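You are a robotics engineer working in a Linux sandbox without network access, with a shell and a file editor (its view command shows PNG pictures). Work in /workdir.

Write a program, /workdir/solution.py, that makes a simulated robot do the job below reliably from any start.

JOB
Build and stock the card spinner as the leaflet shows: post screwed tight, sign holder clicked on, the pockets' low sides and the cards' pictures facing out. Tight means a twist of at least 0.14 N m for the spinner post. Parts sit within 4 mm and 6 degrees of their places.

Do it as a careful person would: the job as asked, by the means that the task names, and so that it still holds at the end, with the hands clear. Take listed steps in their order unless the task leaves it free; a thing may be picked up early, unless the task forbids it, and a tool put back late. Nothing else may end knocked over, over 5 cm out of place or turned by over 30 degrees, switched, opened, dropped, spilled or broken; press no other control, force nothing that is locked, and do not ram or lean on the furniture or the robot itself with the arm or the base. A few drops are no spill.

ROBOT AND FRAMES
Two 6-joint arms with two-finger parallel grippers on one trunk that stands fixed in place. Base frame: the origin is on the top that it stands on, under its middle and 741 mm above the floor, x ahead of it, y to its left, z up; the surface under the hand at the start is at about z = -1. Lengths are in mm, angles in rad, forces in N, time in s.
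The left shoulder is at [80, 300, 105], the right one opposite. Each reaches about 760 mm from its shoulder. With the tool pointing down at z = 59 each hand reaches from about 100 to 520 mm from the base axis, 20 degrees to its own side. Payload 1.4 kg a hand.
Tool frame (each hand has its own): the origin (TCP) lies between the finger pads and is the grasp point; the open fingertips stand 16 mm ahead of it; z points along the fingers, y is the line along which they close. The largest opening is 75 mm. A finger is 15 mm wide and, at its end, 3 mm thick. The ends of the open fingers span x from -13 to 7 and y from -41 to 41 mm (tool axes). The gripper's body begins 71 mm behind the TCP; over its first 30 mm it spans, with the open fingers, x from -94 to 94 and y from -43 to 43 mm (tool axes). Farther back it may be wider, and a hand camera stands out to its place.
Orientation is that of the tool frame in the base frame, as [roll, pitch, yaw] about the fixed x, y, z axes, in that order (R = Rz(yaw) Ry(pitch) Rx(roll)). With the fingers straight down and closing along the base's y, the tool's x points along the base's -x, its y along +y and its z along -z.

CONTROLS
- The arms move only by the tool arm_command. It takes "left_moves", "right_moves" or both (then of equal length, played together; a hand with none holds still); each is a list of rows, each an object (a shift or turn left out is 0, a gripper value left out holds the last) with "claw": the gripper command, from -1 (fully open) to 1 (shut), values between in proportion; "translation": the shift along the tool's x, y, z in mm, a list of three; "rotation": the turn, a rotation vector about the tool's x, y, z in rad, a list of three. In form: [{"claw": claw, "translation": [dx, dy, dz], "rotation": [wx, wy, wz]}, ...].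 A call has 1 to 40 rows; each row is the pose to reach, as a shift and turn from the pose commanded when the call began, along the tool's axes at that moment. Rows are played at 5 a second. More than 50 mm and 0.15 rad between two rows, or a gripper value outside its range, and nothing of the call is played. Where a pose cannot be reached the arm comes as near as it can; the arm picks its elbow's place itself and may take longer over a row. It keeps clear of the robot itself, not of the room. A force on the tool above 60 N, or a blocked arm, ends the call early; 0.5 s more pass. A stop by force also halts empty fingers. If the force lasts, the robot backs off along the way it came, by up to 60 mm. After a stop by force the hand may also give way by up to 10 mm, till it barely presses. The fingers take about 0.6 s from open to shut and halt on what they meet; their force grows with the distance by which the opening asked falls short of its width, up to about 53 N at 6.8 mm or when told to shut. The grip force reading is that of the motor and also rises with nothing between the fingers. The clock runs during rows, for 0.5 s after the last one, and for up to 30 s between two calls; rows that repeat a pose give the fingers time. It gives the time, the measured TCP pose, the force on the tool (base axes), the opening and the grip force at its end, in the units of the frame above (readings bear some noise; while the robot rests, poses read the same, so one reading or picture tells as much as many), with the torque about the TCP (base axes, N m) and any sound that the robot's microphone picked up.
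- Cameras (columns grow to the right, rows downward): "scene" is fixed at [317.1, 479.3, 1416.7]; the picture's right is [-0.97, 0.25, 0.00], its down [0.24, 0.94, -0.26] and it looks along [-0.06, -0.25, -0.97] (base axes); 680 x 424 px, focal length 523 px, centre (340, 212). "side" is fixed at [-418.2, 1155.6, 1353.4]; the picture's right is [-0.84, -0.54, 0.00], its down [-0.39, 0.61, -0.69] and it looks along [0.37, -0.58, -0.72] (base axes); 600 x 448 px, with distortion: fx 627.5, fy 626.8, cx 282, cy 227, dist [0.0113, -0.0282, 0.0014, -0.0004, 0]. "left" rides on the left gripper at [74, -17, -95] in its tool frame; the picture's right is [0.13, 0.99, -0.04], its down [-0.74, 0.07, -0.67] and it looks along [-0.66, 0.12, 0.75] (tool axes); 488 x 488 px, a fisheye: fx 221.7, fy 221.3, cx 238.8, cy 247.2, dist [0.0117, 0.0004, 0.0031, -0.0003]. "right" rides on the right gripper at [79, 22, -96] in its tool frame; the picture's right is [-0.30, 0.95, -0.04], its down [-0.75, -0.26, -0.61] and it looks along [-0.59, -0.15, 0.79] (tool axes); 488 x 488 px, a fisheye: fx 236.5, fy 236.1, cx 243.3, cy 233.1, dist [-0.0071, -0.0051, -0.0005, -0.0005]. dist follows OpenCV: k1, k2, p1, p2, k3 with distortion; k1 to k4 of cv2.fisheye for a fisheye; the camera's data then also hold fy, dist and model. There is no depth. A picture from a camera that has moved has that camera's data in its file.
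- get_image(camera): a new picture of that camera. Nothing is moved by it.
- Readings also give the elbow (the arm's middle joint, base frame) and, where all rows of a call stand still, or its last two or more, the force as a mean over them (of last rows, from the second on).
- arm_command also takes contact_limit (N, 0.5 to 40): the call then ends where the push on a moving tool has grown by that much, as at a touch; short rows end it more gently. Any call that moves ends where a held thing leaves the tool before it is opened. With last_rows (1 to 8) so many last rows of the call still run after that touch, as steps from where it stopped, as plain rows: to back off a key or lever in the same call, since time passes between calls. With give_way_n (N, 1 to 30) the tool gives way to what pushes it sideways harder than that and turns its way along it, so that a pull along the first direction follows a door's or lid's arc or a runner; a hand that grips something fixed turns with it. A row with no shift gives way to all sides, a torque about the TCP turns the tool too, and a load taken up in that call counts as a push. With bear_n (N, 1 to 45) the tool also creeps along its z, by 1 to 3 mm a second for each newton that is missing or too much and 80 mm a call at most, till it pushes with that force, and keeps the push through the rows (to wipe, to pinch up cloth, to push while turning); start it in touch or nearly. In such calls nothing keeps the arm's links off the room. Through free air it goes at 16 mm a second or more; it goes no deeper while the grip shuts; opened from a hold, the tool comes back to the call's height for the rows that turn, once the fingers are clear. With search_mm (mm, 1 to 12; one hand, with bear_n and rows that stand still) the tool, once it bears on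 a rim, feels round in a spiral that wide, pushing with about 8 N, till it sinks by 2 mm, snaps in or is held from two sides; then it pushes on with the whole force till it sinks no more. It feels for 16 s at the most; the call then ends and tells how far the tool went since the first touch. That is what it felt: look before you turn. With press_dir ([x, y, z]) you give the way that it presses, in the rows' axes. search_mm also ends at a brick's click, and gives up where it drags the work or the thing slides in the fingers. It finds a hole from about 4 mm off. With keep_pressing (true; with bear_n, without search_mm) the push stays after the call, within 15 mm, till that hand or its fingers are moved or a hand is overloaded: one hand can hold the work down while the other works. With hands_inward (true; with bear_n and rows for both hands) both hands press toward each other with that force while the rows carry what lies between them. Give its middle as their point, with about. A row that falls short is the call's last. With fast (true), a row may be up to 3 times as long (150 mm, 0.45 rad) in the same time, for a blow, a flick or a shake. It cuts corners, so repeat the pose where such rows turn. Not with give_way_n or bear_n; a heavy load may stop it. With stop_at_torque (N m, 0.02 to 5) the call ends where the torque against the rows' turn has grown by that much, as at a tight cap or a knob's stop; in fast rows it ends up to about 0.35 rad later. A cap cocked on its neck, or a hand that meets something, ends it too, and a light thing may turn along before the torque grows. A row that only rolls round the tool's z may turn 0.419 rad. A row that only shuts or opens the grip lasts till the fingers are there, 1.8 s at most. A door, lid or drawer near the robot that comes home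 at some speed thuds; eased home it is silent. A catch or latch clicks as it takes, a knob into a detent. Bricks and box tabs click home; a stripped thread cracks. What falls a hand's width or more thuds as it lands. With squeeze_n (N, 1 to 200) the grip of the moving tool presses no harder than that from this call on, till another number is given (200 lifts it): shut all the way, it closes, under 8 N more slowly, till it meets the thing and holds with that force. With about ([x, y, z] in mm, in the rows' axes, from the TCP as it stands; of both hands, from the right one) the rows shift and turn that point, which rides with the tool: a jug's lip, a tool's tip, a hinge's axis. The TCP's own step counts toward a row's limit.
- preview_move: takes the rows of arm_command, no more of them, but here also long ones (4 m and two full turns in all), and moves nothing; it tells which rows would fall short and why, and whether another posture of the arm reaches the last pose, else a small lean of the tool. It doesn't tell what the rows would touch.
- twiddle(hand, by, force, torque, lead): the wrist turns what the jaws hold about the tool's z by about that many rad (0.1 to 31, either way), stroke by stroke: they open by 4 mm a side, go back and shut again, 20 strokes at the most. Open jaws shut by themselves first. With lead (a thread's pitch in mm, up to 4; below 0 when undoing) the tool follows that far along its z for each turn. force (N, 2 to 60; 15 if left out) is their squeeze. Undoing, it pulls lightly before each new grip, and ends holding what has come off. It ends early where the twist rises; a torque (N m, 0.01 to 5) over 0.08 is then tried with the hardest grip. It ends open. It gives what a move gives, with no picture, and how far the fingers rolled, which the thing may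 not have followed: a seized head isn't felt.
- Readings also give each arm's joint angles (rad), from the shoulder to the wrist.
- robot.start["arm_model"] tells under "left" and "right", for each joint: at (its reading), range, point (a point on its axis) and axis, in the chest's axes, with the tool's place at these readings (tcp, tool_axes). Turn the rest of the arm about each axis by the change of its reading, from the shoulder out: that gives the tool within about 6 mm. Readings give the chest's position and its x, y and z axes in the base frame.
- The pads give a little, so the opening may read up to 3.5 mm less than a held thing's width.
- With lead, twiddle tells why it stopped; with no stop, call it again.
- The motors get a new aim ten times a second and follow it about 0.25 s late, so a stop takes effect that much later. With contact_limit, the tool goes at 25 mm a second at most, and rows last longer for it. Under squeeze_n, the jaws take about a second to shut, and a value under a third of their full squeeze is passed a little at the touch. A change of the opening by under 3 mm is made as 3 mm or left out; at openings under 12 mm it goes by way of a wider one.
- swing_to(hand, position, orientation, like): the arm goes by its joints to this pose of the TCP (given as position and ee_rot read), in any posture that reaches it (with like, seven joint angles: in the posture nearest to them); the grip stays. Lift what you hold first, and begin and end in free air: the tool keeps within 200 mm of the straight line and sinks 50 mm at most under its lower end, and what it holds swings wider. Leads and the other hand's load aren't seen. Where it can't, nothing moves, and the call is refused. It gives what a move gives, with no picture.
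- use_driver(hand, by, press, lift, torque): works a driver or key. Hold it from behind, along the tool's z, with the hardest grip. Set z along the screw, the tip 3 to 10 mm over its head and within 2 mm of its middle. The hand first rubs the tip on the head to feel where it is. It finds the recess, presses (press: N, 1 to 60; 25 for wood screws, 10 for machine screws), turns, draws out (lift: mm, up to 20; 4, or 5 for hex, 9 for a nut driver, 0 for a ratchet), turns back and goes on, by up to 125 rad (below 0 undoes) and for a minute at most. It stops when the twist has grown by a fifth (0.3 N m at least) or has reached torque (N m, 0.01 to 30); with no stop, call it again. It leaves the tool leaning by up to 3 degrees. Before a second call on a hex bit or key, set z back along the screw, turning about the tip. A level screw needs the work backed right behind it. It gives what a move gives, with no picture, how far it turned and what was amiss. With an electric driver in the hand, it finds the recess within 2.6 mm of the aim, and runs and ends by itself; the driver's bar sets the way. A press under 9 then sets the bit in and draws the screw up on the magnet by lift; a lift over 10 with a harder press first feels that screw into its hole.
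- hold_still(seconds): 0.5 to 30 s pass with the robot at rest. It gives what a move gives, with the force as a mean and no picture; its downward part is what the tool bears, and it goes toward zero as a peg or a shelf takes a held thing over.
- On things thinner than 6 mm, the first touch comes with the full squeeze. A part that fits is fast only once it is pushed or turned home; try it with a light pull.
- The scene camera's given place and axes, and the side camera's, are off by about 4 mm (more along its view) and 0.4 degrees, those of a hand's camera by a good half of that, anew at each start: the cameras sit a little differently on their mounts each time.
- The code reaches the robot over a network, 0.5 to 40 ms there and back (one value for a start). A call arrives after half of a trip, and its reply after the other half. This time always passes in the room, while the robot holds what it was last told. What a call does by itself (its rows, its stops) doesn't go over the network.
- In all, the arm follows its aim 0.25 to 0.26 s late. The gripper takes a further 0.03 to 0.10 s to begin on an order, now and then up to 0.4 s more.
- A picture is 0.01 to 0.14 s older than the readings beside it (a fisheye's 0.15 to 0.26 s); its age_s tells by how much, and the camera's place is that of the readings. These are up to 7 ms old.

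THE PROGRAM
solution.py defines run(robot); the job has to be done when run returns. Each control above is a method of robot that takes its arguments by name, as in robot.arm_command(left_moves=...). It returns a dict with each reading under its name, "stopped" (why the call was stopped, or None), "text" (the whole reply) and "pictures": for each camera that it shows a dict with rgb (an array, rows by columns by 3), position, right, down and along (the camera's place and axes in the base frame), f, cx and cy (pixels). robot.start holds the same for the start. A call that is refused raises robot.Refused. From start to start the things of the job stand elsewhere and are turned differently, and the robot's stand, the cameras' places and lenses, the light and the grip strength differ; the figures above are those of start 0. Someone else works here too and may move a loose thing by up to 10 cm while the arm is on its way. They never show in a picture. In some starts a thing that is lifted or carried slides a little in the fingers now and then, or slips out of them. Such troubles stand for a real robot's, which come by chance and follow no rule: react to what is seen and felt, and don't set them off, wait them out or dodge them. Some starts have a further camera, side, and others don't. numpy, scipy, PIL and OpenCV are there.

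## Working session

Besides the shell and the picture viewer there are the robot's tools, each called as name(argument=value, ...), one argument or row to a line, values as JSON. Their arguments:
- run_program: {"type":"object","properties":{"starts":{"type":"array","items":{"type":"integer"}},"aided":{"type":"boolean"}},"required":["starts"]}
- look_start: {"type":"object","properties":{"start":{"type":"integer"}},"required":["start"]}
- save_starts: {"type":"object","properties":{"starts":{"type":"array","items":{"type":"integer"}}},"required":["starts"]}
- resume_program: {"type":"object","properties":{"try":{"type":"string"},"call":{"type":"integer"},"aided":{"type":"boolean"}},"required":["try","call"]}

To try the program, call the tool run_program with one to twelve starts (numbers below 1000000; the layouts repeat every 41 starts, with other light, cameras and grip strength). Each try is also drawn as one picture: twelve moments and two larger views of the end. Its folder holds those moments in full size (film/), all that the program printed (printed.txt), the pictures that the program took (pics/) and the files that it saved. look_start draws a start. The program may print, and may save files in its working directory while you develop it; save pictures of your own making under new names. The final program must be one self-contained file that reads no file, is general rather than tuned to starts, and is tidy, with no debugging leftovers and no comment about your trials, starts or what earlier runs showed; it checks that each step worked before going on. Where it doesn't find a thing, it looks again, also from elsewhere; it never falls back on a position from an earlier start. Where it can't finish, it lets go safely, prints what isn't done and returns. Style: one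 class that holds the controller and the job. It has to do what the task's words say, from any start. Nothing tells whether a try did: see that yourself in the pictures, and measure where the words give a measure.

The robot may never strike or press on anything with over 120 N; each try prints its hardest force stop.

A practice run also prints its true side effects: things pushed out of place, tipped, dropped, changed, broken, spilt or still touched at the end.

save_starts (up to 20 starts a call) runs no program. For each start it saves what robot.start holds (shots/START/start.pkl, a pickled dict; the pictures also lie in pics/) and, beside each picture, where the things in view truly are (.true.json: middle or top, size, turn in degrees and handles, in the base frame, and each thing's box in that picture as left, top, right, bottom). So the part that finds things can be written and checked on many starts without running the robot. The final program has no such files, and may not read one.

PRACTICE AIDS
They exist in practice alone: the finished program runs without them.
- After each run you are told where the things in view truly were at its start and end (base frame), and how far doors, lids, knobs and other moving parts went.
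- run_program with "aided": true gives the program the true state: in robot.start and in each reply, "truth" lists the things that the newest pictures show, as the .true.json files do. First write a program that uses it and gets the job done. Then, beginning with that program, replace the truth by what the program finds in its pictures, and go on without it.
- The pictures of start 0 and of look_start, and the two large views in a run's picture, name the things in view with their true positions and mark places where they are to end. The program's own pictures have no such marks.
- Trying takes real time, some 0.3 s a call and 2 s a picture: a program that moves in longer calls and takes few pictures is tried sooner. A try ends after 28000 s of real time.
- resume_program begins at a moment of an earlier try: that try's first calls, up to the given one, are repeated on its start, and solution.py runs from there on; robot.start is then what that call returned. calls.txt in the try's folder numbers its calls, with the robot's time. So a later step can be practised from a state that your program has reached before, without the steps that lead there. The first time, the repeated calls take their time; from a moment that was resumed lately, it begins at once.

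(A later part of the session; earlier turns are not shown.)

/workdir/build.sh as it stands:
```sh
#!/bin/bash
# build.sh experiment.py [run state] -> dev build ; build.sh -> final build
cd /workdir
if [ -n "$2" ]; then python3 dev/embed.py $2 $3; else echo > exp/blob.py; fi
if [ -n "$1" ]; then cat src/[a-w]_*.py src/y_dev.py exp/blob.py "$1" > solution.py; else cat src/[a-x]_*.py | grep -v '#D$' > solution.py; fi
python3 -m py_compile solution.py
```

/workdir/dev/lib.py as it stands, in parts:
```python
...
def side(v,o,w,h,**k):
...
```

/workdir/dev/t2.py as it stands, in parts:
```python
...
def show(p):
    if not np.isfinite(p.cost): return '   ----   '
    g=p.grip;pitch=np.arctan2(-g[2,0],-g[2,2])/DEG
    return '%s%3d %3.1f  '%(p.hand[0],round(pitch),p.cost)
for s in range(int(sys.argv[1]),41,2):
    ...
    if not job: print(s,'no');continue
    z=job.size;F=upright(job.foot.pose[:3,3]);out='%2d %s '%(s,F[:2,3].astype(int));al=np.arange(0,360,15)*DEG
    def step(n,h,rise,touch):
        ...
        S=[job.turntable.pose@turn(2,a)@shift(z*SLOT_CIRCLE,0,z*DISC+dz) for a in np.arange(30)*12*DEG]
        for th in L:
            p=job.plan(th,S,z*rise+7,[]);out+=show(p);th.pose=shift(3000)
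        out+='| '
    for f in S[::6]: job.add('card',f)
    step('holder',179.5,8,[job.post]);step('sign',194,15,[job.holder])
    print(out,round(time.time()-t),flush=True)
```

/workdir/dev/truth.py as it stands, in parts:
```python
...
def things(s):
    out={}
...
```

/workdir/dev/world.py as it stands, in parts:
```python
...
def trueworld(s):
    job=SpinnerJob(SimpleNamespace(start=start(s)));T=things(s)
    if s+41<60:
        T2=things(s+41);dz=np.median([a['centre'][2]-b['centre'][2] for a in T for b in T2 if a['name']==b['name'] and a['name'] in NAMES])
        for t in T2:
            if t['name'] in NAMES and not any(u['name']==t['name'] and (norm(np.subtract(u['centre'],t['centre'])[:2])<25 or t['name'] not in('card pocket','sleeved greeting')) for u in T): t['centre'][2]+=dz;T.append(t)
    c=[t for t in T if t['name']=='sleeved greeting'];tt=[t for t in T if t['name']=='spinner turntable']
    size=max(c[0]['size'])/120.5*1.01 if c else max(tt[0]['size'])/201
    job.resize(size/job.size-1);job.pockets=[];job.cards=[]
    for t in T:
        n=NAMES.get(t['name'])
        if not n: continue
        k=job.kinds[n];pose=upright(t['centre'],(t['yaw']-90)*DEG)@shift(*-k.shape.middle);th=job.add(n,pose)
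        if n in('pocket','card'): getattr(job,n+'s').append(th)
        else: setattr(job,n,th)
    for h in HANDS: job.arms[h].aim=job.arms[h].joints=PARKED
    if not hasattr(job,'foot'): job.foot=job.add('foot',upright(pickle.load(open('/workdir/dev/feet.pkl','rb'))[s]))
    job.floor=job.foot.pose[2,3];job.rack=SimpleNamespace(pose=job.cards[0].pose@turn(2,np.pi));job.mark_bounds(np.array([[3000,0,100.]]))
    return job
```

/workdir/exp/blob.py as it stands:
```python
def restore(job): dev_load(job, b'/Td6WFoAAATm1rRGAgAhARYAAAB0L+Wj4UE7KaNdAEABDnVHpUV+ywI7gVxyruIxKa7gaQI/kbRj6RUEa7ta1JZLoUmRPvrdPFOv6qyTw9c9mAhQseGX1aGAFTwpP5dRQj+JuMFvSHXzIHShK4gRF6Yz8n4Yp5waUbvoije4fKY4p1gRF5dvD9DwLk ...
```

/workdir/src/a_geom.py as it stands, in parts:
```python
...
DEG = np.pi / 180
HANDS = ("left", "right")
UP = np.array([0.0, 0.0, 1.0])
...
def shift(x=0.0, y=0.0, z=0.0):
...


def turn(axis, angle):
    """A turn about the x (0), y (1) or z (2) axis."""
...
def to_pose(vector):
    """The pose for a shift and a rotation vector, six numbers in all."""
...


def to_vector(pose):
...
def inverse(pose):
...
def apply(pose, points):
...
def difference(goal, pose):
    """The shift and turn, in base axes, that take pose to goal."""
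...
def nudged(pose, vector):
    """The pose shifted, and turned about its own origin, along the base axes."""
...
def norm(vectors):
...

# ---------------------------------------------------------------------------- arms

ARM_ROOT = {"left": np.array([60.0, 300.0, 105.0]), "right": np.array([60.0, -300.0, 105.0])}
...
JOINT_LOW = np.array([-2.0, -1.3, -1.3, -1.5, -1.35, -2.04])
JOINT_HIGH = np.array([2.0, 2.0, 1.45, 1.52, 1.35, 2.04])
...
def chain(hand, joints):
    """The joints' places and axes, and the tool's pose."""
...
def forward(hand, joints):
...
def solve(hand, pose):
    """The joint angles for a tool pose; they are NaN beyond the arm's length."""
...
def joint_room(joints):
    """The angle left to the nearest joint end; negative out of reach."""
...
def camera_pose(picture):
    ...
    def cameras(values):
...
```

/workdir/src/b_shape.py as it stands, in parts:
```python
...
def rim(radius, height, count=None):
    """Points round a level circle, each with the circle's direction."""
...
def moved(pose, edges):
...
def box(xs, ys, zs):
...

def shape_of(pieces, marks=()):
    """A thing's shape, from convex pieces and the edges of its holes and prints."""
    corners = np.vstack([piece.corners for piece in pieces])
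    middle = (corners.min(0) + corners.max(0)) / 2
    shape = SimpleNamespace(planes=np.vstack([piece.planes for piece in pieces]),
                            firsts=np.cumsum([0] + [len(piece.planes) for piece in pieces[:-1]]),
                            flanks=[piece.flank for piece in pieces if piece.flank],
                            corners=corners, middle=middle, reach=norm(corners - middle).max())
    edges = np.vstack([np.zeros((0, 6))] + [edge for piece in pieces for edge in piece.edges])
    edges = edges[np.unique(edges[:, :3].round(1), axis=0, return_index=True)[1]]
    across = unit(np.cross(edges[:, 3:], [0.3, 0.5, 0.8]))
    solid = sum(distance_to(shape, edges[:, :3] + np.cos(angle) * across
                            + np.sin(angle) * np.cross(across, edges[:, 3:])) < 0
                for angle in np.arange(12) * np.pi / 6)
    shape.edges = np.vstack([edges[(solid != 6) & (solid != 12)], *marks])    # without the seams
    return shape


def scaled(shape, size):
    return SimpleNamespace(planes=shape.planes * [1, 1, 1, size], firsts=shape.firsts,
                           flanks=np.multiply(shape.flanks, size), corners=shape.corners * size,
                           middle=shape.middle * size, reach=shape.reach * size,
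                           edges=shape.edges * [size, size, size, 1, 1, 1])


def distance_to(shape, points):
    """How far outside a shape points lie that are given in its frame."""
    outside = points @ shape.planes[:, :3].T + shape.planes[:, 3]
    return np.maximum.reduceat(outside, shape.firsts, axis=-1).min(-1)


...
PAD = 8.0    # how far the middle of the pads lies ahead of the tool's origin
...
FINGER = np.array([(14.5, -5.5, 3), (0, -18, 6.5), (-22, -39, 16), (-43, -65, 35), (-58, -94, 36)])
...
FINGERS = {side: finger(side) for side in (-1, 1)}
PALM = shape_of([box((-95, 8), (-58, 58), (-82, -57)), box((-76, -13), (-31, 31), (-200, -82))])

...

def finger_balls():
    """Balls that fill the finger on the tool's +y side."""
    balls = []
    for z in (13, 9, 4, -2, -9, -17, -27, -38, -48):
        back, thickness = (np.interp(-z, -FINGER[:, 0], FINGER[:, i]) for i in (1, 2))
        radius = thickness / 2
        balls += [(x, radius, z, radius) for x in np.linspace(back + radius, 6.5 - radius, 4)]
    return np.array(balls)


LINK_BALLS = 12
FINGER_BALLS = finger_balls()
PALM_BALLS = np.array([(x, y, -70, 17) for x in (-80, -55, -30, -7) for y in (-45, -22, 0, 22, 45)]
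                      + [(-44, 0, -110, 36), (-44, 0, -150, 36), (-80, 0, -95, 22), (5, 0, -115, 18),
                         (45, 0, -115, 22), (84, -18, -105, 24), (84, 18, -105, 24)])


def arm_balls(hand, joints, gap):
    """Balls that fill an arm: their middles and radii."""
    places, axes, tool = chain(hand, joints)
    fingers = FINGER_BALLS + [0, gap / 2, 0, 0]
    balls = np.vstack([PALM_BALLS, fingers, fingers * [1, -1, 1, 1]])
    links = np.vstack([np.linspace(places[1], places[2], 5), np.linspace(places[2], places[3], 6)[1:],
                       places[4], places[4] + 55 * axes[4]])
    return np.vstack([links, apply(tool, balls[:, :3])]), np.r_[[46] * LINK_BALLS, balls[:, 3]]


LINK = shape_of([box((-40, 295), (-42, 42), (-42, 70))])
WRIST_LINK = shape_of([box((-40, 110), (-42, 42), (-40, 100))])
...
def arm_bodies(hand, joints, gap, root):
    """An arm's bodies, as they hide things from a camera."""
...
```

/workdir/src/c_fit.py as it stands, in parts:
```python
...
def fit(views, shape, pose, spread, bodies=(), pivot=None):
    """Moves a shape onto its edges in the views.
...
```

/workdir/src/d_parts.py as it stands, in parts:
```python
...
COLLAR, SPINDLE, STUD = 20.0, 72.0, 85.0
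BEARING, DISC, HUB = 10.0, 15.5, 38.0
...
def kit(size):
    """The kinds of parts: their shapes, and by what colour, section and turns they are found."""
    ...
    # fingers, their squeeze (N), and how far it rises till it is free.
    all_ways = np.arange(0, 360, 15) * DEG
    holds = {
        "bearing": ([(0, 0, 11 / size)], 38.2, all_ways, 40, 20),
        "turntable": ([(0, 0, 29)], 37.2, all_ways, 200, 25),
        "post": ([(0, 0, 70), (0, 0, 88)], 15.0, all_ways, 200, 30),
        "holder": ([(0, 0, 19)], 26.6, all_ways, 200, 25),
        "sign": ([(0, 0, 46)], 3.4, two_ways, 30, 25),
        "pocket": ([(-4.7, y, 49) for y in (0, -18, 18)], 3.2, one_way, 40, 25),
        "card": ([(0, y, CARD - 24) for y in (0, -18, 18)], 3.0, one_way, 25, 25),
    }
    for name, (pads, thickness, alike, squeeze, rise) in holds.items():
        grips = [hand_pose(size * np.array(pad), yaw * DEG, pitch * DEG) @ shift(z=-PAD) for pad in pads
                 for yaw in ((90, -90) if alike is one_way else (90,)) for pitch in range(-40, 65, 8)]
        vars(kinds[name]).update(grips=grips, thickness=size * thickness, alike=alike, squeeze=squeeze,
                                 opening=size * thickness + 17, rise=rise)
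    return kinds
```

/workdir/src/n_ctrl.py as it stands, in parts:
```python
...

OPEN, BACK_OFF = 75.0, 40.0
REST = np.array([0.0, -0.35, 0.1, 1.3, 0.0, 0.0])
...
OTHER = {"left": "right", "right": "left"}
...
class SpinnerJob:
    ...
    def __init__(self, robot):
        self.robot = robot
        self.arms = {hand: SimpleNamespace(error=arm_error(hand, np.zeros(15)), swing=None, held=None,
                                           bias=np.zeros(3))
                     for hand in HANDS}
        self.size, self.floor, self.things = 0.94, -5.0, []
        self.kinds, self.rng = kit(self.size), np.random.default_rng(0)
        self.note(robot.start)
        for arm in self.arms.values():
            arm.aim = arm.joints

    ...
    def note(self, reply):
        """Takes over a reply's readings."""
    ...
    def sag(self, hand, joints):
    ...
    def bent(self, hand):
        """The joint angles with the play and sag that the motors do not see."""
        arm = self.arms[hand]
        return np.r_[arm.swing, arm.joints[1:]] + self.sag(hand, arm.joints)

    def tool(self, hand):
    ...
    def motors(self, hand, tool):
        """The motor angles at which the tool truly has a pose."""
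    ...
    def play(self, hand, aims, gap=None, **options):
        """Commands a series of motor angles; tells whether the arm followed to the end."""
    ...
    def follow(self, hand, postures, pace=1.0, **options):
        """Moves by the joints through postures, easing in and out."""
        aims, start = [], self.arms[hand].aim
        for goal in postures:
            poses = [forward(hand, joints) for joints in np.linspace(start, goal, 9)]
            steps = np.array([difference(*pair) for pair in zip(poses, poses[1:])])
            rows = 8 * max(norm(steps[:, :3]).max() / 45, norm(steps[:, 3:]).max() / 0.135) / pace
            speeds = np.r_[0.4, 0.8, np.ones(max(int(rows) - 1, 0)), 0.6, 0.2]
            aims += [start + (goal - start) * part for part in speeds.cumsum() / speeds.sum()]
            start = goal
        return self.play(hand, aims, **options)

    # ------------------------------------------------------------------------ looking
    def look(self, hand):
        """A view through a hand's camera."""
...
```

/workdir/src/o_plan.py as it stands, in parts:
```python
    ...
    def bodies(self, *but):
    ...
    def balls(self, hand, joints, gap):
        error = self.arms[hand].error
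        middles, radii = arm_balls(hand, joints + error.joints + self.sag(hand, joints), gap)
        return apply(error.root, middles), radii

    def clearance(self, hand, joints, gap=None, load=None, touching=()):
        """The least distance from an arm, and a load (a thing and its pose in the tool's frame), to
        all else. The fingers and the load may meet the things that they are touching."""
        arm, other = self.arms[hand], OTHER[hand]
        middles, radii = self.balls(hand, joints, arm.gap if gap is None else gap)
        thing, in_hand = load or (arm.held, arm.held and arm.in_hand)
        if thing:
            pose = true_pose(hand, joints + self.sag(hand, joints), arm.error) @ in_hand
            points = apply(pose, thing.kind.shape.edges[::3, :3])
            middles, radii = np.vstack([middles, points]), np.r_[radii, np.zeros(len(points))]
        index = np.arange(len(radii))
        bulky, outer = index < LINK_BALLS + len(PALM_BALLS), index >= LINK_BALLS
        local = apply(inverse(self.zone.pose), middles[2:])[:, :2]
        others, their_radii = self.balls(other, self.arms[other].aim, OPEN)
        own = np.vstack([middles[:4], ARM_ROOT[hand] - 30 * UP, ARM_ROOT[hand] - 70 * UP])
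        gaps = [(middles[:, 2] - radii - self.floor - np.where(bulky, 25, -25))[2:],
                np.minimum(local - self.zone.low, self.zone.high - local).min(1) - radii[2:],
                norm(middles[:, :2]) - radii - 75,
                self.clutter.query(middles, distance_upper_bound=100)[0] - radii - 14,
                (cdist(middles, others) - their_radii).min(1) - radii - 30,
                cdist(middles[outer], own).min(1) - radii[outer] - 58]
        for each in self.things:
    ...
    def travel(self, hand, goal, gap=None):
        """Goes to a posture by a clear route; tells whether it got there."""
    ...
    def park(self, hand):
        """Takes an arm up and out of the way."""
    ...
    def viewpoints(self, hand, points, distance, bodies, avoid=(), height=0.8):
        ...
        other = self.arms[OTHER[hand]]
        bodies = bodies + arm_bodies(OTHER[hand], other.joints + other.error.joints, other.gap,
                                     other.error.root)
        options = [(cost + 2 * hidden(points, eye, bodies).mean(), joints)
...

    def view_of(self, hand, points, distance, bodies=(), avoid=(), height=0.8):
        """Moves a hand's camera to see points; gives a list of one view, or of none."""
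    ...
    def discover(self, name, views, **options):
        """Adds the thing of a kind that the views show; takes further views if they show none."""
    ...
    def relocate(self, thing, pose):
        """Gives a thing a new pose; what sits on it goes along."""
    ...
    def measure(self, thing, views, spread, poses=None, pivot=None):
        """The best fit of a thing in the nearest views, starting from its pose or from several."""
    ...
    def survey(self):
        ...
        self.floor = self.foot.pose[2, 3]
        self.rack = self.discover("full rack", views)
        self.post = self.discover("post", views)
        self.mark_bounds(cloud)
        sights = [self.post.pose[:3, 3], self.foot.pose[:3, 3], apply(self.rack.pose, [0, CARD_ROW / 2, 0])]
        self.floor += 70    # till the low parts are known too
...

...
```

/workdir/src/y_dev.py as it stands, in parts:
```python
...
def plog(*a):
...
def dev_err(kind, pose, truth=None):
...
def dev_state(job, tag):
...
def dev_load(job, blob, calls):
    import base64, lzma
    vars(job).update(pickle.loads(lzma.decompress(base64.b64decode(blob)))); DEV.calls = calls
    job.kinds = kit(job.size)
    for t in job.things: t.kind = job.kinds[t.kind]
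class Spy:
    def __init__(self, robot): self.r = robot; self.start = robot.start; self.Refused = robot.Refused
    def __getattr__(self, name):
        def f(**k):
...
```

View /workdir/dev/v.png

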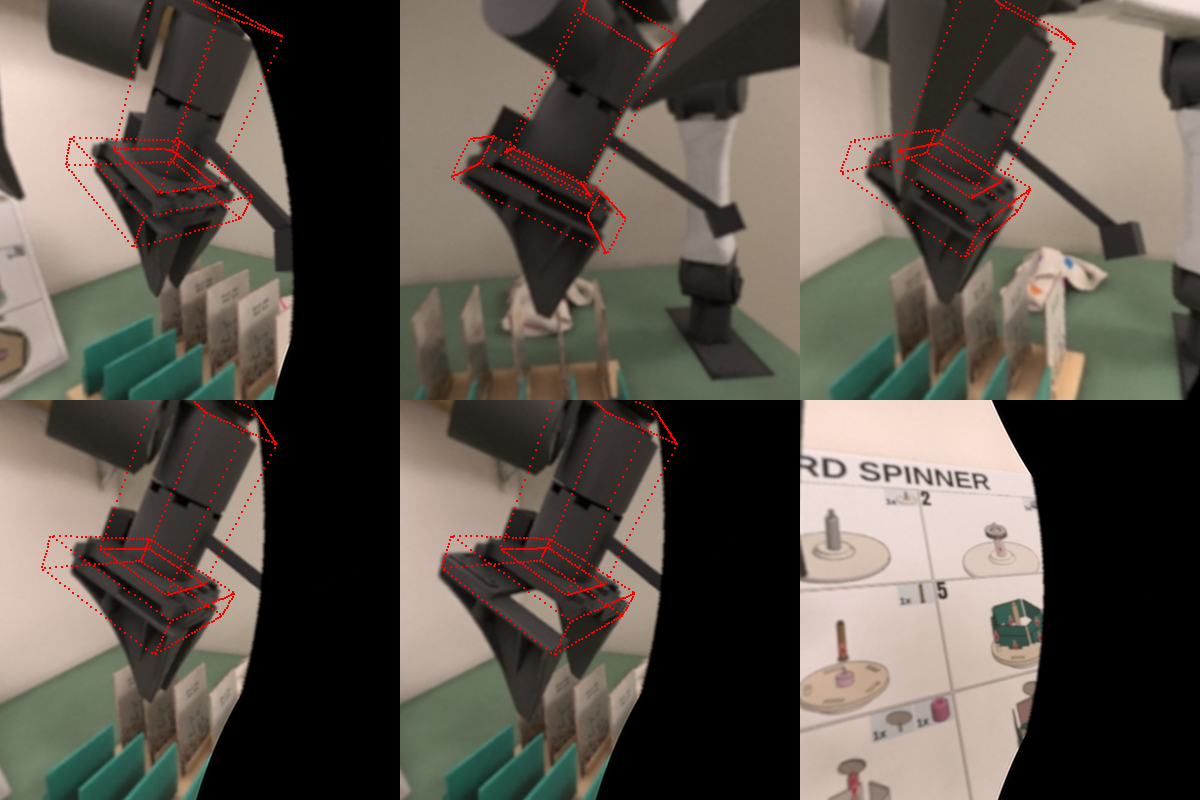

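```bash
cd /workdir && python3 - <<'E'
s=open('src/b_shape.py').read()
a=s.index("def finger_balls");b=s.index("LINK = shape_of")
s=s[:a]+'''def finger_balls():
    """Balls that fill the finger on the tool's +y side."""
    balls = [(x, y, -64, 8) for x in np.linspace(-87, 0, 7) for y in (8, 28)]
    for z in (13, 9, 4, -2, -9, -17, -27, -38, -48):
        back, thickness = (np.interp(-z, -FINGER[:, 0], FINGER[:, i]) for i in (1, 2))
        radius = thickness / 2
        balls += [(x, radius, z, radius) for x in np.linspace(back + 1.3 * radius, 6.5 - radius, 4)]
    return np.array(balls)


LINK_BALLS = 12
FINGER_BALLS = finger_balls()
PALM_BALLS = np.array([(x, y, -72, 12) for x in np.linspace(-83, -5, 6) for y in (-31, -15, 0, 15, 31)]
                      + [(-44, 0, -110, 34), (-44, 0, -150, 34), (-78, 0, -95, 18)])


def arm_balls(hand, joints, gap, mount):
    """Balls that fill an arm's links, camera, palm and fingers: their middles and radii."""
    places, axes, tool = chain(hand, joints)
    fingers, camera = FINGER_BALLS + [0, gap / 2, 0, 0], apply(mount, -12 * UP)
    balls = np.vstack([np.r_[camera, 18], np.linspace((-5, 0, -126, 7), np.r_[camera, 7], 7)[:-1],
                       PALM_BALLS, fingers, fingers * [1, -1, 1, 1]])
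    links = np.vstack([np.linspace(places[1], places[2], 5), np.linspace(places[2], places[3], 6)[1:],
                       places[4], places[4] + 55 * axes[4]])
    return np.vstack([links, apply(tool, balls[:, :3])]), np.r_[[46] * LINK_BALLS, balls[:, 3]]


'''+s[b:]
s=s.replace("PALM = shape_of([box((-95, 8), (-58, 58), (-82, -57))","PALM = shape_of([box((-95, 8), (-50, 50), (-82, -57))")
open('src/b_shape.py','w').write(s)
s=open('src/o_plan.py').read()
s=s.replace('''        error = self.arms[hand].error
        middles, radii = arm_balls(hand, joints + error.joints + self.sag(hand, joints), gap)
        return apply(error.root, middles), radii''','''        arm = self.arms[hand]
        middles, radii = arm_balls(hand, joints + arm.error.joints + self.sag(hand, joints), gap, arm.mount)
        return apply(arm.error.root, middles), radii''')
s=s.replace('''        thing, in_hand = load or''','''        first_finger = len(radii) - 2 * len(FINGER_BALLS)
        thing, in_hand = load or''')
s=s.replace("index < LINK_BALLS + len(PALM_BALLS),","index < first_finger,")
open('src/o_plan.py','w').write(s)
s=open('src/d_parts.py').read()
s=s.replace("for y in (0, -18, 18)], 3.2","for y in (0, -17, 17, -34, 34)], 3.2").replace("for y in (0, -18, 18)], 3.0","for y in (0, -24, 24)], 3.0")
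open('src/d_parts.py','w').write(s)
E
cat > src/p_hand.py <<'E'

    # ------------------------------------------------------------------------ planning a move

    def strain(self, hand, tool, gap, touching):
        """How near a tool pose brings an arm to the end of its reach, or to other things."""
        joints = self.motors(hand, tool)
        room = joint_room(joints)
        clearance = self.clearance(hand, joints, gap, touching=touching) if room > 0.03 else 0
        if clearance < 2:
            return np.inf
        stretch = norm(chain(hand, joints)[0][3] - ARM_ROOT[hand])
        return (3 * max(0, 1 - clearance / 16) ** 2 + max(0, 1 - room / 0.2) ** 2
                + max(0, stretch - 400) / 100 + 0.3 * joints[4] ** 2)

    def way_out(self, hand, kind, pose, grip, touching=()):
        """The strain and the pose at which the open fingers are clear above a thing."""
        tool = pose @ grip
        height = kind.shape.corners[:, 2].max() - apply(grip, PAD * UP)[2] + 22
        poses = [shift(z=height) @ tool, tool @ shift(z=height / tool[2, 2])]
        return min(((self.strain(hand, each, kind.opening, touching), each) for each in poses),
                   key=lambda option: option[0])

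    def awkwardness(self, hand, kind, pose, grip, rise, touching):
        """The greatest strain in gripping a thing at a pose, lifting it there and leaving it."""
        worst = 0
        for height in (rise, 0):
            worst = max(worst, self.strain(hand, shift(z=height) @ pose @ grip, kind.opening, touching))
            if worst == np.inf:
                return worst
        return max(worst, self.way_out(hand, kind, pose, grip, touching)[0])

    def plan(self, thing, goals, rise, touching, hands=HANDS):
        """The least awkward hand, grip and goal for taking a thing to one of its goal poses."""
        kind, best = thing.kind, SimpleNamespace(cost=np.inf)
        for grip, hand in itertools.product(sorted(kind.grips, key=lambda grip: grip[2, 2]), hands):
            cost = 2.5 * (1 + grip[2, 2]) + (apply(grip, PAD * UP)[1] / 30) ** 2
            if cost >= best.cost:
                continue
            starts = [thing.pose @ turn(2, angle) for angle in kind.alike]
            taking = [self.awkwardness(hand, kind, pose, grip, kind.rise, [thing]) for pose in starts]
            if cost + min(taking) >= best.cost:
                continue
            setting = [self.awkwardness(hand, kind, pose, grip, rise, [thing, *touching]) for pose in goals]
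            if cost + min(taking) + min(setting) < best.cost:
                best = SimpleNamespace(cost=cost + min(taking) + min(setting), hand=hand, grip=grip,
                                       start=starts[np.argmin(taking)], goal=int(np.argmin(setting)))
        return best
E
cd dev; python3 - <<'E'
s=open('world.py').read()
s=s.replace("    for h in HANDS: job.arms[h].aim","    for h in HANDS: job.arms[h].mount=inverse(job.arms[h].read)@camera_pose(job.reply['pictures'][h]);job.arms[h].aim")
open('world.py','w').write(s)
s=open('t2.py').read()
s=s.replace('''        for th in L:
            p=job.plan(th,S,z*rise+7,[]);out+=show(p);th.pose=shift(3000)
''','''        P=[]
        while L:
            p,i=min(((job.plan(L[i],S,z*rise+7,[]),i) for i in {0,len(L)-1}),key=lambda o:o[0].cost);P.append(p);L.pop(i).pose=shift(3000)
        out+=''.join(p.hand[0] if p.cost<99 else '-' for p in P)+' '+show(max(P,key=lambda p:p.cost))
''')
s=s.replace("round(pitch),p.cost)","round(pitch),p.cost)+('@%d '%apply(g,PAD*UP)[1] if abs(apply(g,PAD*UP)[1])>3 else '')").replace("print(out,round(time.time()-t)","print(out").replace("'%2d %s '%(s,F[:2,3].astype(int))","'%2d '%s")
open('t2.py','w').write(s)
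E
export OMP_NUM_THREADS=1 OPENBLAS_NUM_THREADS=1; python3 t2.py 0 > /tmp/a & python3 t2.py 1 > /tmp/b; wait; cat /tmp/a /tmp/b | sort -n | tr -s ' ' | sed 's/\([lr]\) \([0-9]\)/\1\2/g'
```

```text
 0 l0 0.4 l -8 0.1 l32 0.4 | lllll l32 1.4 | lllrl r40 3.4 | l40 0.6 l32 2.0 
 1 l24 0.3 l32 0.4 l40 0.6 | lllll l32 1.5 | lllrr r48 3.7 | l32 1.2 ---- 
 2 l24 0.3 l24 0.3 l32 0.5 | lllll l32 1.4 | lllrr r40 3.1 | l40 0.8 l32 1.6 
 3 l24 0.6 l -8 0.0 l24 0.3 | lllll l40 1.2 | lllll l32 3.1 @-21 | l32 0.5 l48 1.0 
 4 l32 0.6 l40 0.6 l40 0.8 | rrrrr r -8 1.2 | rrrrr r24 1.7 | l40 1.1 l48 1.3 
 5 r32 0.9 l40 1.1 r40 0.7 | rrrrr r0 0.3 | rrr-- ---- | r40 0.8 l48 1.9 
 6 l0 0.0 l -8 0.0 l24 0.3 | lllll l16 0.4 | lllll l24 1.1 | l32 0.4 l40 0.8 
 7 l24 0.3 l-16 0.2 l32 0.4 | lllll l16 1.4 | lllll l40 2.8 | l40 0.6 l48 1.2 
 8 l0 0.0 l0 0.0 l16 0.2 | lllll l16 1.1 | lllll l24 1.3 | l24 0.2 l32 0.5 
 9 l24 0.3 l24 0.3 l32 0.5 | lllll l32 1.6 | llrrr r24 2.8 | l40 0.8 l48 1.2 
10 r24 0.4 l40 0.6 r40 0.7 | rrrrr r -8 0.8 | rrrrr r24 1.9 | l40 1.1 l48 1.5 
11 l8 0.7 l -8 0.1 l32 0.4 | lllll l24 1.4 | lllll l32 3.5 @-23 | l32 0.6 ---- 
12 l0 0.0 l0 0.0 l16 0.2 | lllll l16 2.3 | lllll l24 1.2 | l24 0.2 l32 0.5 
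13 l0 0.0 l -8 0.0 l24 0.3 | lllll l32 1.3 | llllr l32 3.2 @-21 | l40 0.7 l32 1.2 
14 l32 0.5 l -8 0.1 l32 0.4 | lllll l32 1.4 | llrrr r24 2.5 | l32 0.6 l32 1.2 
15 r0 0.0 r0 0.0 r16 0.2 | rrrrr r16 0.6 | rrrrr r16 0.7 | r24 0.2 r32 0.5 
16 l -8 0.2 l32 0.4 l32 0.4 | lllll l-24 1.2 | lllll l32 2.7 | l40 0.6 ---- 
17 r0 0.0 r -8 0.0 r24 0.2 | rrrrr r16 0.2 | rrrrr r16 1.0 | r24 0.3 r32 0.8 
18 l24 0.2 l24 0.2 l32 0.4 | lllll l24 1.4 | lllrr r32 2.6 | l40 0.6 l48 1.3 
19 r-24 0.3 l40 1.2 r40 0.6 | rrrrr r -8 1.0 | rrrrr r24 1.1 | r32 0.6 r48 1.8 
20 l16 0.2 l24 0.2 l32 0.4 | lllll l16 1.9 | rrrrr r24 2.0 | l32 0.6 ---- 
21 l -8 0.0 l-16 0.1 l32 0.4 | lllll l32 0.9 | lllll l24 2.1 | l32 0.6 l32 1.5 
22 l32 0.8 l40 0.8 r48 0.8 | rrrrr r0 0.7 | rrr-- ---- | r40 1.0 l48 1.9 
23 l24 0.3 l32 0.4 l32 0.6 | lllll l32 2.3 @-16 | llrrr r32 3.0 | l40 0.8 l48 1.3 
24 l16 0.2 l0 0.0 l24 0.2 | lllll l40 1.1 | rrrrr r24 2.1 | l32 0.7 l-32 1.4 
25 r32 0.4 l40 1.4 r40 0.7 | rrrrr r -8 0.3 | rrrrr r16 1.3 | r40 0.7 r32 2.0 
26 l-16 0.6 l32 0.5 l40 0.6 | rrrrr r -8 0.5 | rrrrr r16 1.4 | l32 1.0 l40 2.4 
27 l24 0.4 l32 0.4 l32 0.6 | rrrrr r -8 1.5 | rrrrl r24 3.3 | l40 0.8 l48 1.1 
28 r32 0.4 l40 0.7 r40 0.7 | rrrrr r-16 1.1 | rrrrr r24 2.2 | r40 0.9 ---- 
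29 r24 0.3 l40 1.0 r40 0.7 | rrrrr r0 0.9 | rrrrr r24 1.7 | r40 0.7 l48 1.8 
30 l0 0.0 l-16 0.1 l24 0.2 | lllll l32 1.1 | llllr l32 2.6 | l32 0.4 ---- 
31 l0 0.4 l0 0.0 l24 0.3 | lllll l24 0.5 | lllll l24 2.1 | l32 0.5 ---- 
32 l0 0.1 l0 0.0 l24 0.2 | lllll l24 0.5 | lllll l16 2.0 | l40 0.7 l40 0.7 
33 l -8 0.0 l0 0.0 l24 0.2 | lllll l16 0.6 @15 | lllll l24 1.6 | l24 0.4 l24 1.1 
34 l32 0.5 l32 0.5 l40 0.6 | rrrrr r -8 1.0 | rrrrl l64 2.3 @-21 | l40 0.9 l48 1.3 
35 r32 0.5 l40 1.0 r40 0.7 | rrrrr r-16 1.1 | rrrrr r24 2.4 | r32 1.1 l48 1.8 
36 l0 0.0 l0 0.0 l24 0.2 | llll- ---- | lllll l16 0.8 | l24 0.3 l32 0.8 
37 r -8 0.1 l40 0.6 r40 0.6 | rrrrr r -8 0.4 | rrrrr r24 1.1 | r-32 1.1 l48 2.1 
38 l -8 0.7 l0 0.0 l16 0.2 | lllll l40 0.9 | lllll l32 2.5 | l40 0.8 l24 1.2 
39 l0 1.1 l-24 0.4 l40 0.6 | lllrr r8 1.0 | rrrrl r24 2.1 | l40 0.8 ---- 
40 l0 0.0 l0 0.0 l16 0.2 | llll- ---- | lllll l16 0.6 | l24 0.2 ---- 
```

```bash
cd /workdir && ls exp runs | tr '\n' ' '; tail -45 runs/008_start*/solution.py | cut -c1-200 | tail -48
```

```text
exp: blob.py e1.py e2.py e3.py  runs: 002_start1 005_start38 006_start0 006_start41 006_start82 007_start10 007_start19 007_start22 007_start26 007_start4 008_start25 008_start4 009_start0 009_start1 009_start10 009_start15 009_start17 009_start34 009_start36 009_start6 010_start0 011_start0 011_start17 011_start4 012_start0 tail: option used in invalid context -- 4
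```

```bash
cd /workdir && tail -n 40 runs/008_start4/solution.py | cut -c1-220; cut -c1-150 runs/008_start4/printed.txt | head -n 24
```

```text
            while len(Q)<12:
                q=rng.uniform([-1.3,-.7,-1,.5,-.7,-1.7],[1.3,.8,.8,1.5,.7,1.7]);T=forward(h,q);p=T[:3,3];c=apply(T,[78,0,-95])
                if p[2]<180 or p[2]>330 or c[2]<190 or max(p[0],c[0])>centre[0]+(-40 if p[2]<290 else 30) or np.hypot(*(c-ARM_ROOT[h])[:2])<150 or c[0]<120: continue
                if unit(np.array(centre)-c)@(T[:3,:3]@[-.5,0,.86])<0.88: continue
                Q.append(q)
            while Q:
                self.jgo(h,Q.pop(int(np.argmin([np.abs(x-self.arms[h].aim).sum() for x in Q]))),2);V.append(self.look(h,'survey'))
            self.park(h)
        c,n=calibrate(V)
        for h in HANDS: self.arms[h].error=c[h];plog(h,c[h][:6]/DEG,c[h][6:9],n)
    def true(self,name): return [t for t in self.truth if t['name']==name]
def run(robot):
    b=Core(robot)
    try: go(b)
    finally: b.save()
def go(b):
    post=b.true('spinner post')[0]['centre'];table=b.true('spinner post')[0]['foot_top_z'][0]-9
    b.survey([post[0]+60,post[1]-130,50])
    # gripper portraits
    for h,o,s in (('left','right',1),('right','left',-1)):
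        b.jgo(o,b.motors(o,hand_pose([250,-75*s,240],90*DEG*s,40*DEG)))
        b.jgo(h,b.motors(h,hand_pose([200,110*s,155],-60*DEG*s,5*DEG)))
        for yaw in (40,20,0,-30,-60,-90,-120,-150):
            b.jgo(h,b.motors(h,hand_pose([220,110*s,155],yaw*DEG*s,0)),2,gap=40);b.look(o,'portrait')
        for g in (75,60,40,20,10,0):
            b.jgo(h,b.motors(h,hand_pose([220,110*s,155],-90*DEG*s,0)),4,gap=g);b.look(o,'portrait');b.look(h,'own')
        b.park(h);b.park(o)
    h='left';rng=np.random.default_rng(0)
    b.jgo(h,b.motors(h,hand_pose([280,50,200],-.9,.4)))
    for kw in (dict(gain=1),dict(gain=.7),dict(gain=1,rows=2),dict(gain=.8,dither=.008),dict(gain=.8,dither=.004)):
        E=[]
        for k in range(6):
            T=hand_pose([280,50,200]+rng.normal(0,8,3),-.9,.4);b.line(h,T);E.append(b.settle(h,T,5,tol=0,**kw))
        plog('SETTLE',kw,np.mean(E,0),np.minimum.accumulate(E,1).mean(0))
    for p,yaw,pit in (([150,-10],-1.2,0),([150,-10],-1.2,.7),([140,-30],-.6,.5),([150,0],-1.8,.5)):
        b.jgo(h,b.motors(h,hand_pose(p+[150],yaw,pit)))
        T=hand_pose(p+[table+20],yaw,pit);b.line(h,T);q=b.motors(h,T);K=np.array([80,80,80,10,10,10.])
        for F in ([0,0,-6],[0,0,-10],[0,0,-15],[4,0,-15],[-4,0,-15],[0,4,-15],[0,-4,-15],[0,0,-20],[0,0,-10]):
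            b.play(h,[q+torques(h,q,np.array(F),T[:3,3])/K]*4,tag='press')
        b.play(h,[q]);b.line(h,hand_pose(p+[150],yaw,pit))
Traceback (most recent call last):
  File "solution.py", line 346, in run
    try: go(b)
         ~~^^^
  File "solution.py", line 371, in go
    b.play(h,[q+torques(h,q,np.array(F),T[:3,3])/K]*4,tag='press')
    ~~~~~~^^^^^^^^^^^^^^^^^^^^^^^^^^^^^^^^^^^^^^^^^^^^^^^^^^^^^^^^
  File "solution.py", line 295, in play
    self.note(self.robot.arm_command(**{h+'_moves':rows},**kw));a.aim=np.array(aims[-1]);self.tell(h,tag)
              ~~~~~~~~~~~~~~~~~~~~~~^^^^^^^^^^^^^^^^^^^^^^^^^^
Refused: row 1 steps farther than a row can; nothing moved
```

```bash
cd /workdir && python3 - <<'E'
s=open('src/b_shape.py').read()
s=s.replace('''def distance_to(shape, points):''','''def joined(bodies):
    """One shape for several posed ones whose round pieces stand on the z axis."""
    starts = np.cumsum([0] + [len(shape.planes) for shape, _ in bodies])
    return bounded(np.vstack([apply(pose, shape.corners) for shape, pose in bodies]),
                   planes=np.vstack([shape.planes @ inverse(pose) for shape, pose in bodies]),
                   firsts=np.concatenate([shape.firsts + at for (shape, _), at in zip(bodies, starts)]),
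                   flanks=[flank + [0, pose[2, 3]] for shape, pose in bodies for flank in shape.flanks],
                   edges=np.vstack([moved(pose, shape.edges) for shape, pose in bodies]))


def distance_to(shape, points):''')
a=s.index("def shape_of");b=s.index("    edges = np.vstack([np.zeros((0, 6))]")
s=s[:a]+'''def bounded(corners, **fields):
    """A shape with the ball that holds its corners."""
    middle = (corners.min(0) + corners.max(0)) / 2
    return SimpleNamespace(corners=corners, middle=middle, reach=norm(corners - middle).max(), **fields)


def shape_of(pieces, marks=()):
    """A thing's shape, from convex pieces and the edges of its holes and prints."""
    shape = bounded(np.vstack([piece.corners for piece in pieces]),
                    planes=np.vstack([piece.planes for piece in pieces]),
                    firsts=np.cumsum([0] + [len(piece.planes) for piece in pieces[:-1]]),
                    flanks=[piece.flank for piece in pieces if piece.flank])
'''+s[b:]
a=s.index("def scaled");b=s.index("def joined")
s=s[:a]+'''def scaled(shape, size):
    return bounded(shape.corners * size, planes=shape.planes * [1, 1, 1, size], firsts=shape.firsts,
                   flanks=np.multiply(shape.flanks, size), edges=shape.edges * [size, size, size, 1, 1, 1])


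'''+s[b:]
open('src/b_shape.py','w').write(s)

s=open('src/a_geom.py').read()
s=s.replace('''# ---------------------------------------------------------------------------- arms''','''def eased(rows):
    """The parts of a way that are done after each row, at a speed that would take so many rows."""
    speeds = np.r_[0.4, 0.8, np.ones(int(rows) - 1), 0.6, 0.2] if rows >= 1.3 else np.array([0.7, 0.3])
    return speeds.cumsum() / speeds.sum()


# ---------------------------------------------------------------------------- arms''')
open('src/a_geom.py','w').write(s)

s=open('src/n_ctrl.py').read()
s=s.replace('''            speeds = np.r_[0.4, 0.8, np.ones(max(int(rows) - 1, 0)), 0.6, 0.2]
            aims += [start + (goal - start) * part for part in speeds.cumsum() / speeds.sum()]
            start = goal
        return self.play(hand, aims, **options)
''','''            aims += [start + (goal - start) * part for part in eased(rows)]
            start = goal
        return self.play(hand, aims, **options)

    def glide(self, hand, tools, speed=50.0, **options):
        """Moves the tool along straight lines through poses."""
        arm, aims = self.arms[hand], []
        start = forward(hand, arm.aim)
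        for tool in tools:
            joints = self.motors(hand, shift(*arm.bias) @ tool)
            if joint_room(joints) < -0.1:
                raise RuntimeError("a pose is out of reach")
            way = difference(forward(hand, joints), start)
            rows = max(5 * norm(way[:3]) / speed, norm(way[3:]) / 0.1)
            aims += [solve(hand, nudged(start, way * part)) for part in eased(rows)]
            start = nudged(start, way)
        return self.play(hand, np.clip(aims, JOINT_LOW, JOINT_HIGH), **options)

    def settle(self, hand, tool, point, tolerance=0.5, stroke=4.0):
        """Brings a point of the tool's frame to its place. Each try comes from above, so that the
        joints' friction leaves the same miss, and the next one allows for it."""
        for attempt in range(7):
            miss = apply(tool, point) - apply(self.tool(hand), point)
            plog('    miss', miss)  #D
            if attempt:
                if norm(miss * [1, 1, 0.4]) < tolerance:
                    break
                self.arms[hand].bias += miss * (1.0 if attempt == 1 else 0.7)
            self.glide(hand, [shift(z=stroke) @ tool, tool], 30)

    def move_fingers(self, hand, gap, squeeze=200):
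        self.play(hand, [self.arms[hand].aim] * 4, gap, squeeze_n=squeeze)
''')
s=s.replace("bias=np.zeros(3))","bias=np.zeros(3), reserved=[])")
open('src/n_ctrl.py','w').write(s)

s=open('src/o_plan.py').read()
s=s.replace('''        others, their_radii = self.balls(other, self.arms[other].aim, OPEN)
''','''        others, their_radii = self.space_of(OTHER[hand])
''')
s=s.replace("        arm, other = self.arms[hand], OTHER[hand]\n        middles","        arm = self.arms[hand]\n        middles")
s=s.replace('''    def clearance(self''','''    def space_of(self, hand):
        """Balls that fill an arm, now and in the postures that are reserved for it."""
        arm = self.arms[hand]
        postures = np.array([arm.aim, *arm.reserved])
        if not np.array_equal(postures, arm.space[0]):
            middles, radii = map(np.concatenate, zip(*(self.balls(hand, each, OPEN) for each in postures)))
            arm.space = postures, middles[radii > 6], radii[radii > 6]
        return arm.space[1:]

    def clearance(self''')
s=s.replace('''        bodies = bodies + arm_bodies(OTHER[hand], other.joints + other.error.joints, other.gap,
                                     other.error.root)''','''        bodies = bodies + arm_bodies(OTHER[hand], [other.aim, *other.reserved][-1] + other.error.joints,
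                                     other.gap, other.error.root)''')
s=s.replace('''        self.rack = self.discover("full rack", views)
''','''        self.rack = self.discover("full rack", views)
        if (inverse(self.rack.pose) @ self.foot.pose)[1, 3] < 0:    # its cards stand away from the foot
            self.rack.pose = self.rack.pose @ turn(2, np.pi)
''')
open('src/o_plan.py','w').write(s)
s=open('src/n_ctrl.py').read()
s=s.replace("reserved=[])","reserved=[], space=[None])")
open('src/n_ctrl.py','w').write(s)
s=open('src/y_dev.py').read()
s=s.replace("    job.kinds = kit(job.size)\n","    job.kinds = kit(job.size)\n    for h, a in job.arms.items(): vars(a).update({**vars(fresh[h]), **vars(a)})\n    job.note(job.robot.start)\n").replace("    import base64, lzma\n","    import base64, lzma; fresh = job.arms\n")
open('src/y_dev.py','w').write(s)
E
cat > src/q_job.py <<'E'

    # ------------------------------------------------------------------------ handling a part

    def stack(self, thing):
        """A thing and all that sits on it."""
        return [thing] + [each for other in self.things if other.on is thing for each in self.stack(other)]

    def refit_spinner(self, views):
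        """Measures where the spinner stands and how its turntable is turned."""
        parts, turning = self.stack(self.foot), self.turntable.on is self.foot
        base = self.turntable if turning else self.foot
        shape = joined([(part.kind.shape, inverse(base.pose) @ part.pose) for part in parts])
        found = [fit(views, shape, base.pose @ turn(2, angle * DEG), [2, 2, 0.5, 0, 0, 0.05 * turning, 0],
                     self.bodies(*parts)) for angle in ((0, -10, 10, -20, 20, -31, 31) if turning else (0,))]
        plog('spinner', np.array([f.share for f in found]))  #D
        found = max(found, key=lambda each: each.share)
        plog('   moved', difference(found.pose, base.pose) * [1, 1, 1, 57, 57, 57], found.count, dev_err(base.kind, found.pose))  #D
        self.relocate(self.foot, shift(*difference(found.pose, base.pose)[:3]) @ self.foot.pose)
        self.relocate(base, found.pose)

    def refit(self, thing, views):
        """Measures a standing thing afresh; tells whether it is still there."""
        flat, leaning = len(thing.kind.yaws) > 1, thing.kind.name == "card"
        found = self.measure(thing, views, [1.2, 1.2, 0.5, 0, 0.03 * leaning, 0.015 * flat, 0])
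        if found.share > 0.25:
            self.relocate(thing, found.pose)
        return found.share > 0.25

    def take_hold(self, hand, thing, grip):
        """Grips a thing, after a last look at it."""
        arm, kind = self.arms[hand], thing.kind
        above = self.way_out(hand, kind, thing.pose, grip, [thing])[1]
        if not self.travel(hand, self.motors(hand, above), kind.opening):
            raise RuntimeError(f"there is no way to the {kind.name}")
        above = inverse(thing.pose) @ above
        if not self.refit(thing, [self.look(hand)]):
            raise RuntimeError(f"the {kind.name} is no longer where it was")
        self.settle(hand, thing.pose @ above, PAD * UP, 1.5)
        self.glide(hand, [shift(z=4) @ thing.pose @ grip])
        self.settle(hand, thing.pose @ grip, PAD * UP, 0.7)
        self.move_fingers(hand, 0, kind.squeeze)
        if not kind.thickness - 4 < arm.gap < kind.thickness + 2.5 or arm.gap < 0.3:
            raise RuntimeError(f"the fingers missed the {kind.name}")
        slip = to_vector(inverse(self.tool(hand)) @ thing.pose @ grip)
        arm.held, arm.in_hand = thing, to_pose(slip * [1, 0, 1, 0, 1, 0]) @ inverse(grip)

    def pick(self, hand, thing, grip):
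        """Grips a thing and lifts it free."""
        self.take_hold(hand, thing, grip)
        thing.on = None
        self.glide(hand, [shift(z=thing.kind.rise) @ thing.pose @ grip], 30)

    def sight_in(self, hand, target, watching):
        """Measures the pose of a held thing against its target, by one or both cameras."""
        arm = self.arms[hand]
        thing, views = arm.held, [self.look(each) for each in (hand, OTHER[hand])[:1 + watching]]
        thing.pose = self.tool(hand) @ arm.in_hand
        self.refit_spinner(views)
        for view in views:
            seen = self.measure(target, [view], [0.8, 0.8, 0.8, 0, 0, 0, 0])
            view.pose = shift(*difference(target.pose, seen.pose)[:3]) @ view.pose
        turning = 0.03 * (thing is self.turntable)
        found = self.measure(thing, views, [1.5, 0.8, 1.5, 0.006, 0.025, 0.006 + turning, 0],
                             pivot=self.tool(hand) @ shift(z=PAD))
        thing.pose, arm.in_hand = found.pose, inverse(self.tool(hand)) @ found.pose
        return found

    def sunk(self, hand, goal):
        """Where a held thing is, seen from its goal."""
        return (inverse(goal) @ self.tool(hand) @ self.arms[hand].in_hand)[:3, 3]

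    def lower(self, hand, goal, depth, entry):
        """Lowers a held thing into its seat, wiggling it where it sticks; tells if it got there."""
        grip, height, stuck = inverse(self.arms[hand].in_hand), depth + 5, 0
        while stuck < 3:
            aim = max(height - 12, -3)
            tool = goal @ shift(z=aim) @ grip
            ring = rim(0.9 * stuck + 0.6, 0, 6)[:, :3] if stuck else []
            self.glide(hand, [shift(*offset) @ tool for offset in ring] + [tool], 20)
            before, height = height, self.sunk(hand, goal)[2]
            plog('    sunk', self.sunk(hand, goal), 'aim', aim)  #D
            if aim == -3 and height < 1.8:
                return True
            stuck = stuck + 1 if before - height < 7.5 else 0
        return False

    def let_go(self, hand, touching=()):
        """Opens the fingers and draws them clear of the thing that they held."""
        arm = self.arms[hand]
        thing, grip = arm.held, inverse(arm.in_hand)
        self.move_fingers(hand, thing.kind.opening)
        arm.held = None
        self.glide(hand, [self.way_out(hand, thing.kind, thing.pose, grip, [thing, *touching])[1]])

    def bring(self, thing, target, seats, depth):
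        """Takes a thing into one of its seats on a target, and keeps hold of it."""
        plan = self.plan(thing, [target.pose @ seat for seat in seats], depth + HOVER + 4, [target])
        plog('PLAN', thing.kind.name, plan.cost, getattr(plan, 'hand', ''))  #D
        hand, arm, seat = plan.hand, self.arms[plan.hand], seats[plan.goal]
        grip = inverse(thing.pose) @ plan.start @ plan.grip
        seat = seat @ inverse(plan.start) @ thing.pose
        above = seat @ shift(z=depth + HOVER)
        arm.reserved = list(np.linspace(*(self.motors(hand, pose @ grip)
                                          for pose in (thing.pose, target.pose @ above)), 5))
        mouth = apply(target.pose @ seat, [(x, y, depth + 3) for x, y in ((0, 0), (0, -12), (0, 12))])
        watching = self.view_of(OTHER[hand], mouth, 200, self.bodies(thing) + [(thing.kind.shape, target.pose @ above)],
                                [(target.pose @ above @ grip @ arm.mount)[:3, 3]], 0.5)
        arm.reserved = []
        if watching:
            self.refit_spinner(watching)
        self.pick(hand, thing, grip)
        if not self.travel(hand, self.motors(hand, shift(z=4) @ target.pose @ above @ inverse(arm.in_hand))):
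            raise RuntimeError(f"there is no way for the {thing.kind.name}")
        for _ in range(3):
            for _ in range(3):
                found = self.sight_in(hand, target, len(watching))
                if norm(self.sunk(hand, target.pose @ above)[:2]) < 0.5:
                    break
                self.settle(hand, target.pose @ above @ inverse(arm.in_hand), arm.in_hand[:3, 3])
            if self.lower(hand, target.pose @ seat, depth, None):
                break
            self.glide(hand, [target.pose @ above @ inverse(arm.in_hand)])
        thing.pose, thing.on = target.pose @ seat, target
        return hand
E
sed -i 's/^OPEN, BACK_OFF = 75.0, 40.0/OPEN, HOVER = 75.0, 6.0/' src/n_ctrl.py
cat > exp/e4.py <<'E'
def experiment(job):
    restore(job); z = job.size
    seats = lambda h: [shift(z=z * h) @ turn(2, a * DEG) for a in range(0, 360, 15)]
    for thing, h in ((job.bearing, COLLAR), (job.turntable, COLLAR + BEARING)):
        hand = job.bring(thing, job.foot, seats(h), z * (STUD - h))
        job.let_go(hand, job.stack(job.foot)); [job.look(h) for h in HANDS]
        for h in (hand, OTHER[hand]): job.park(h)
    dev_state(job, 'turntable')
E
./build.sh exp/e4.py 011_start0 survey
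```

```text
011_start0 call 76
```

resume_program(
  try="011_start0",
  call=76,
  aided=true,
)

```text
start 0: the program ran to its end; ended at 277 s after 83 calls; force stops 0; side effects: none; picture: runs/013_start0/film.png
truly, at the start (base frame, mm): thrust bearing middle [223.0, 329.0, 13.0], turned -27.0 degrees; spinner turntable middle [300.0, 475.0, 27.0], turned 118.0 degrees; oval sign middle [396.0, 327.0, 40.0], turned 86.0 degrees; card pocket middle [241.0, -55.0, 42.0], turned 90.0 degrees; sleeved greeting middle [245.0, -168.0, 75.0], turned -90.0 degrees; card pocket middle [287.0, -55.0, 42.0], turned 90.0 degrees; sleeved greeting middle [291.0, -168.0, 75.0], turned -90.0 degrees; card pocket middle [334.0, -55.0, 42.0], turned 90.0 degrees; sleeved greeting middle [338.0, -168.0, 75.0], turned -90.0 degrees; card pocket middle [380.0, -55.0, 42.0], turned 89.0 degrees; sleeved greeting middle [384.0, -168.0, 75.0], turned -90.0 degrees; card pocket middle [427.0, -55.0, 42.0], turned 90.0 degrees; sleeved greeting middle [431.0, -168.0, 75.0], turned -90.0 degrees; spinner post middle [331.0, 315.0, 66.0], turned 41.0 degrees; sign holder middle [279.0, 331.0, 22.0], turned 70.0 degrees; spinner foot middle [379.0, 178.0, 42.0], turned -99.0 degrees
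truly, at the end (base frame, mm): thrust bearing middle [379.0, 178.0, 25.0], turned -56.0 degrees; spinner turntable middle [380.0, 178.0, 48.0], turned -134.0 degrees; oval sign middle [393.0, 330.0, 40.0], turned 87.0 degrees; card pocket middle [241.0, -55.0, 42.0], turned 90.0 degrees; sleeved greeting middle [245.0, -168.0, 75.0], turned -90.0 degrees; card pocket middle [287.0, -55.0, 42.0], turned 90.0 degrees; sleeved greeting middle [291.0, -168.0, 75.0], turned -90.0 degrees; card pocket middle [334.0, -55.0, 42.0], turned 90.0 degrees; sleeved greeting middle [338.0, -168.0, 75.0], turned -90.0 degrees; card pocket middle [380.0, -55.0, 42.0], turned 89.0 degrees; sleeved greeting middle [384.0, -168.0, 75.0], turned -90.0 degrees; card pocket middle [427.0, -55.0, 42.0], turned 90.0 degrees; sleeved greeting middle [431.0, -168.0, 75.0], turned -90.0 degrees; spinner post middle [329.0, 318.0, 66.0], turned 42.0 degrees; sign holder middle [277.0, 333.0, 22.0], turned 71.0 degrees; tea towel middle [317.0, -440.0, 20.0], its own corners [[330.0, -567.0, 0.0], [369.0, -425.0, 1.0], [284.0, -351.0, 0.0], [228.0, -516.0, 0.0]], 22% lying open
```

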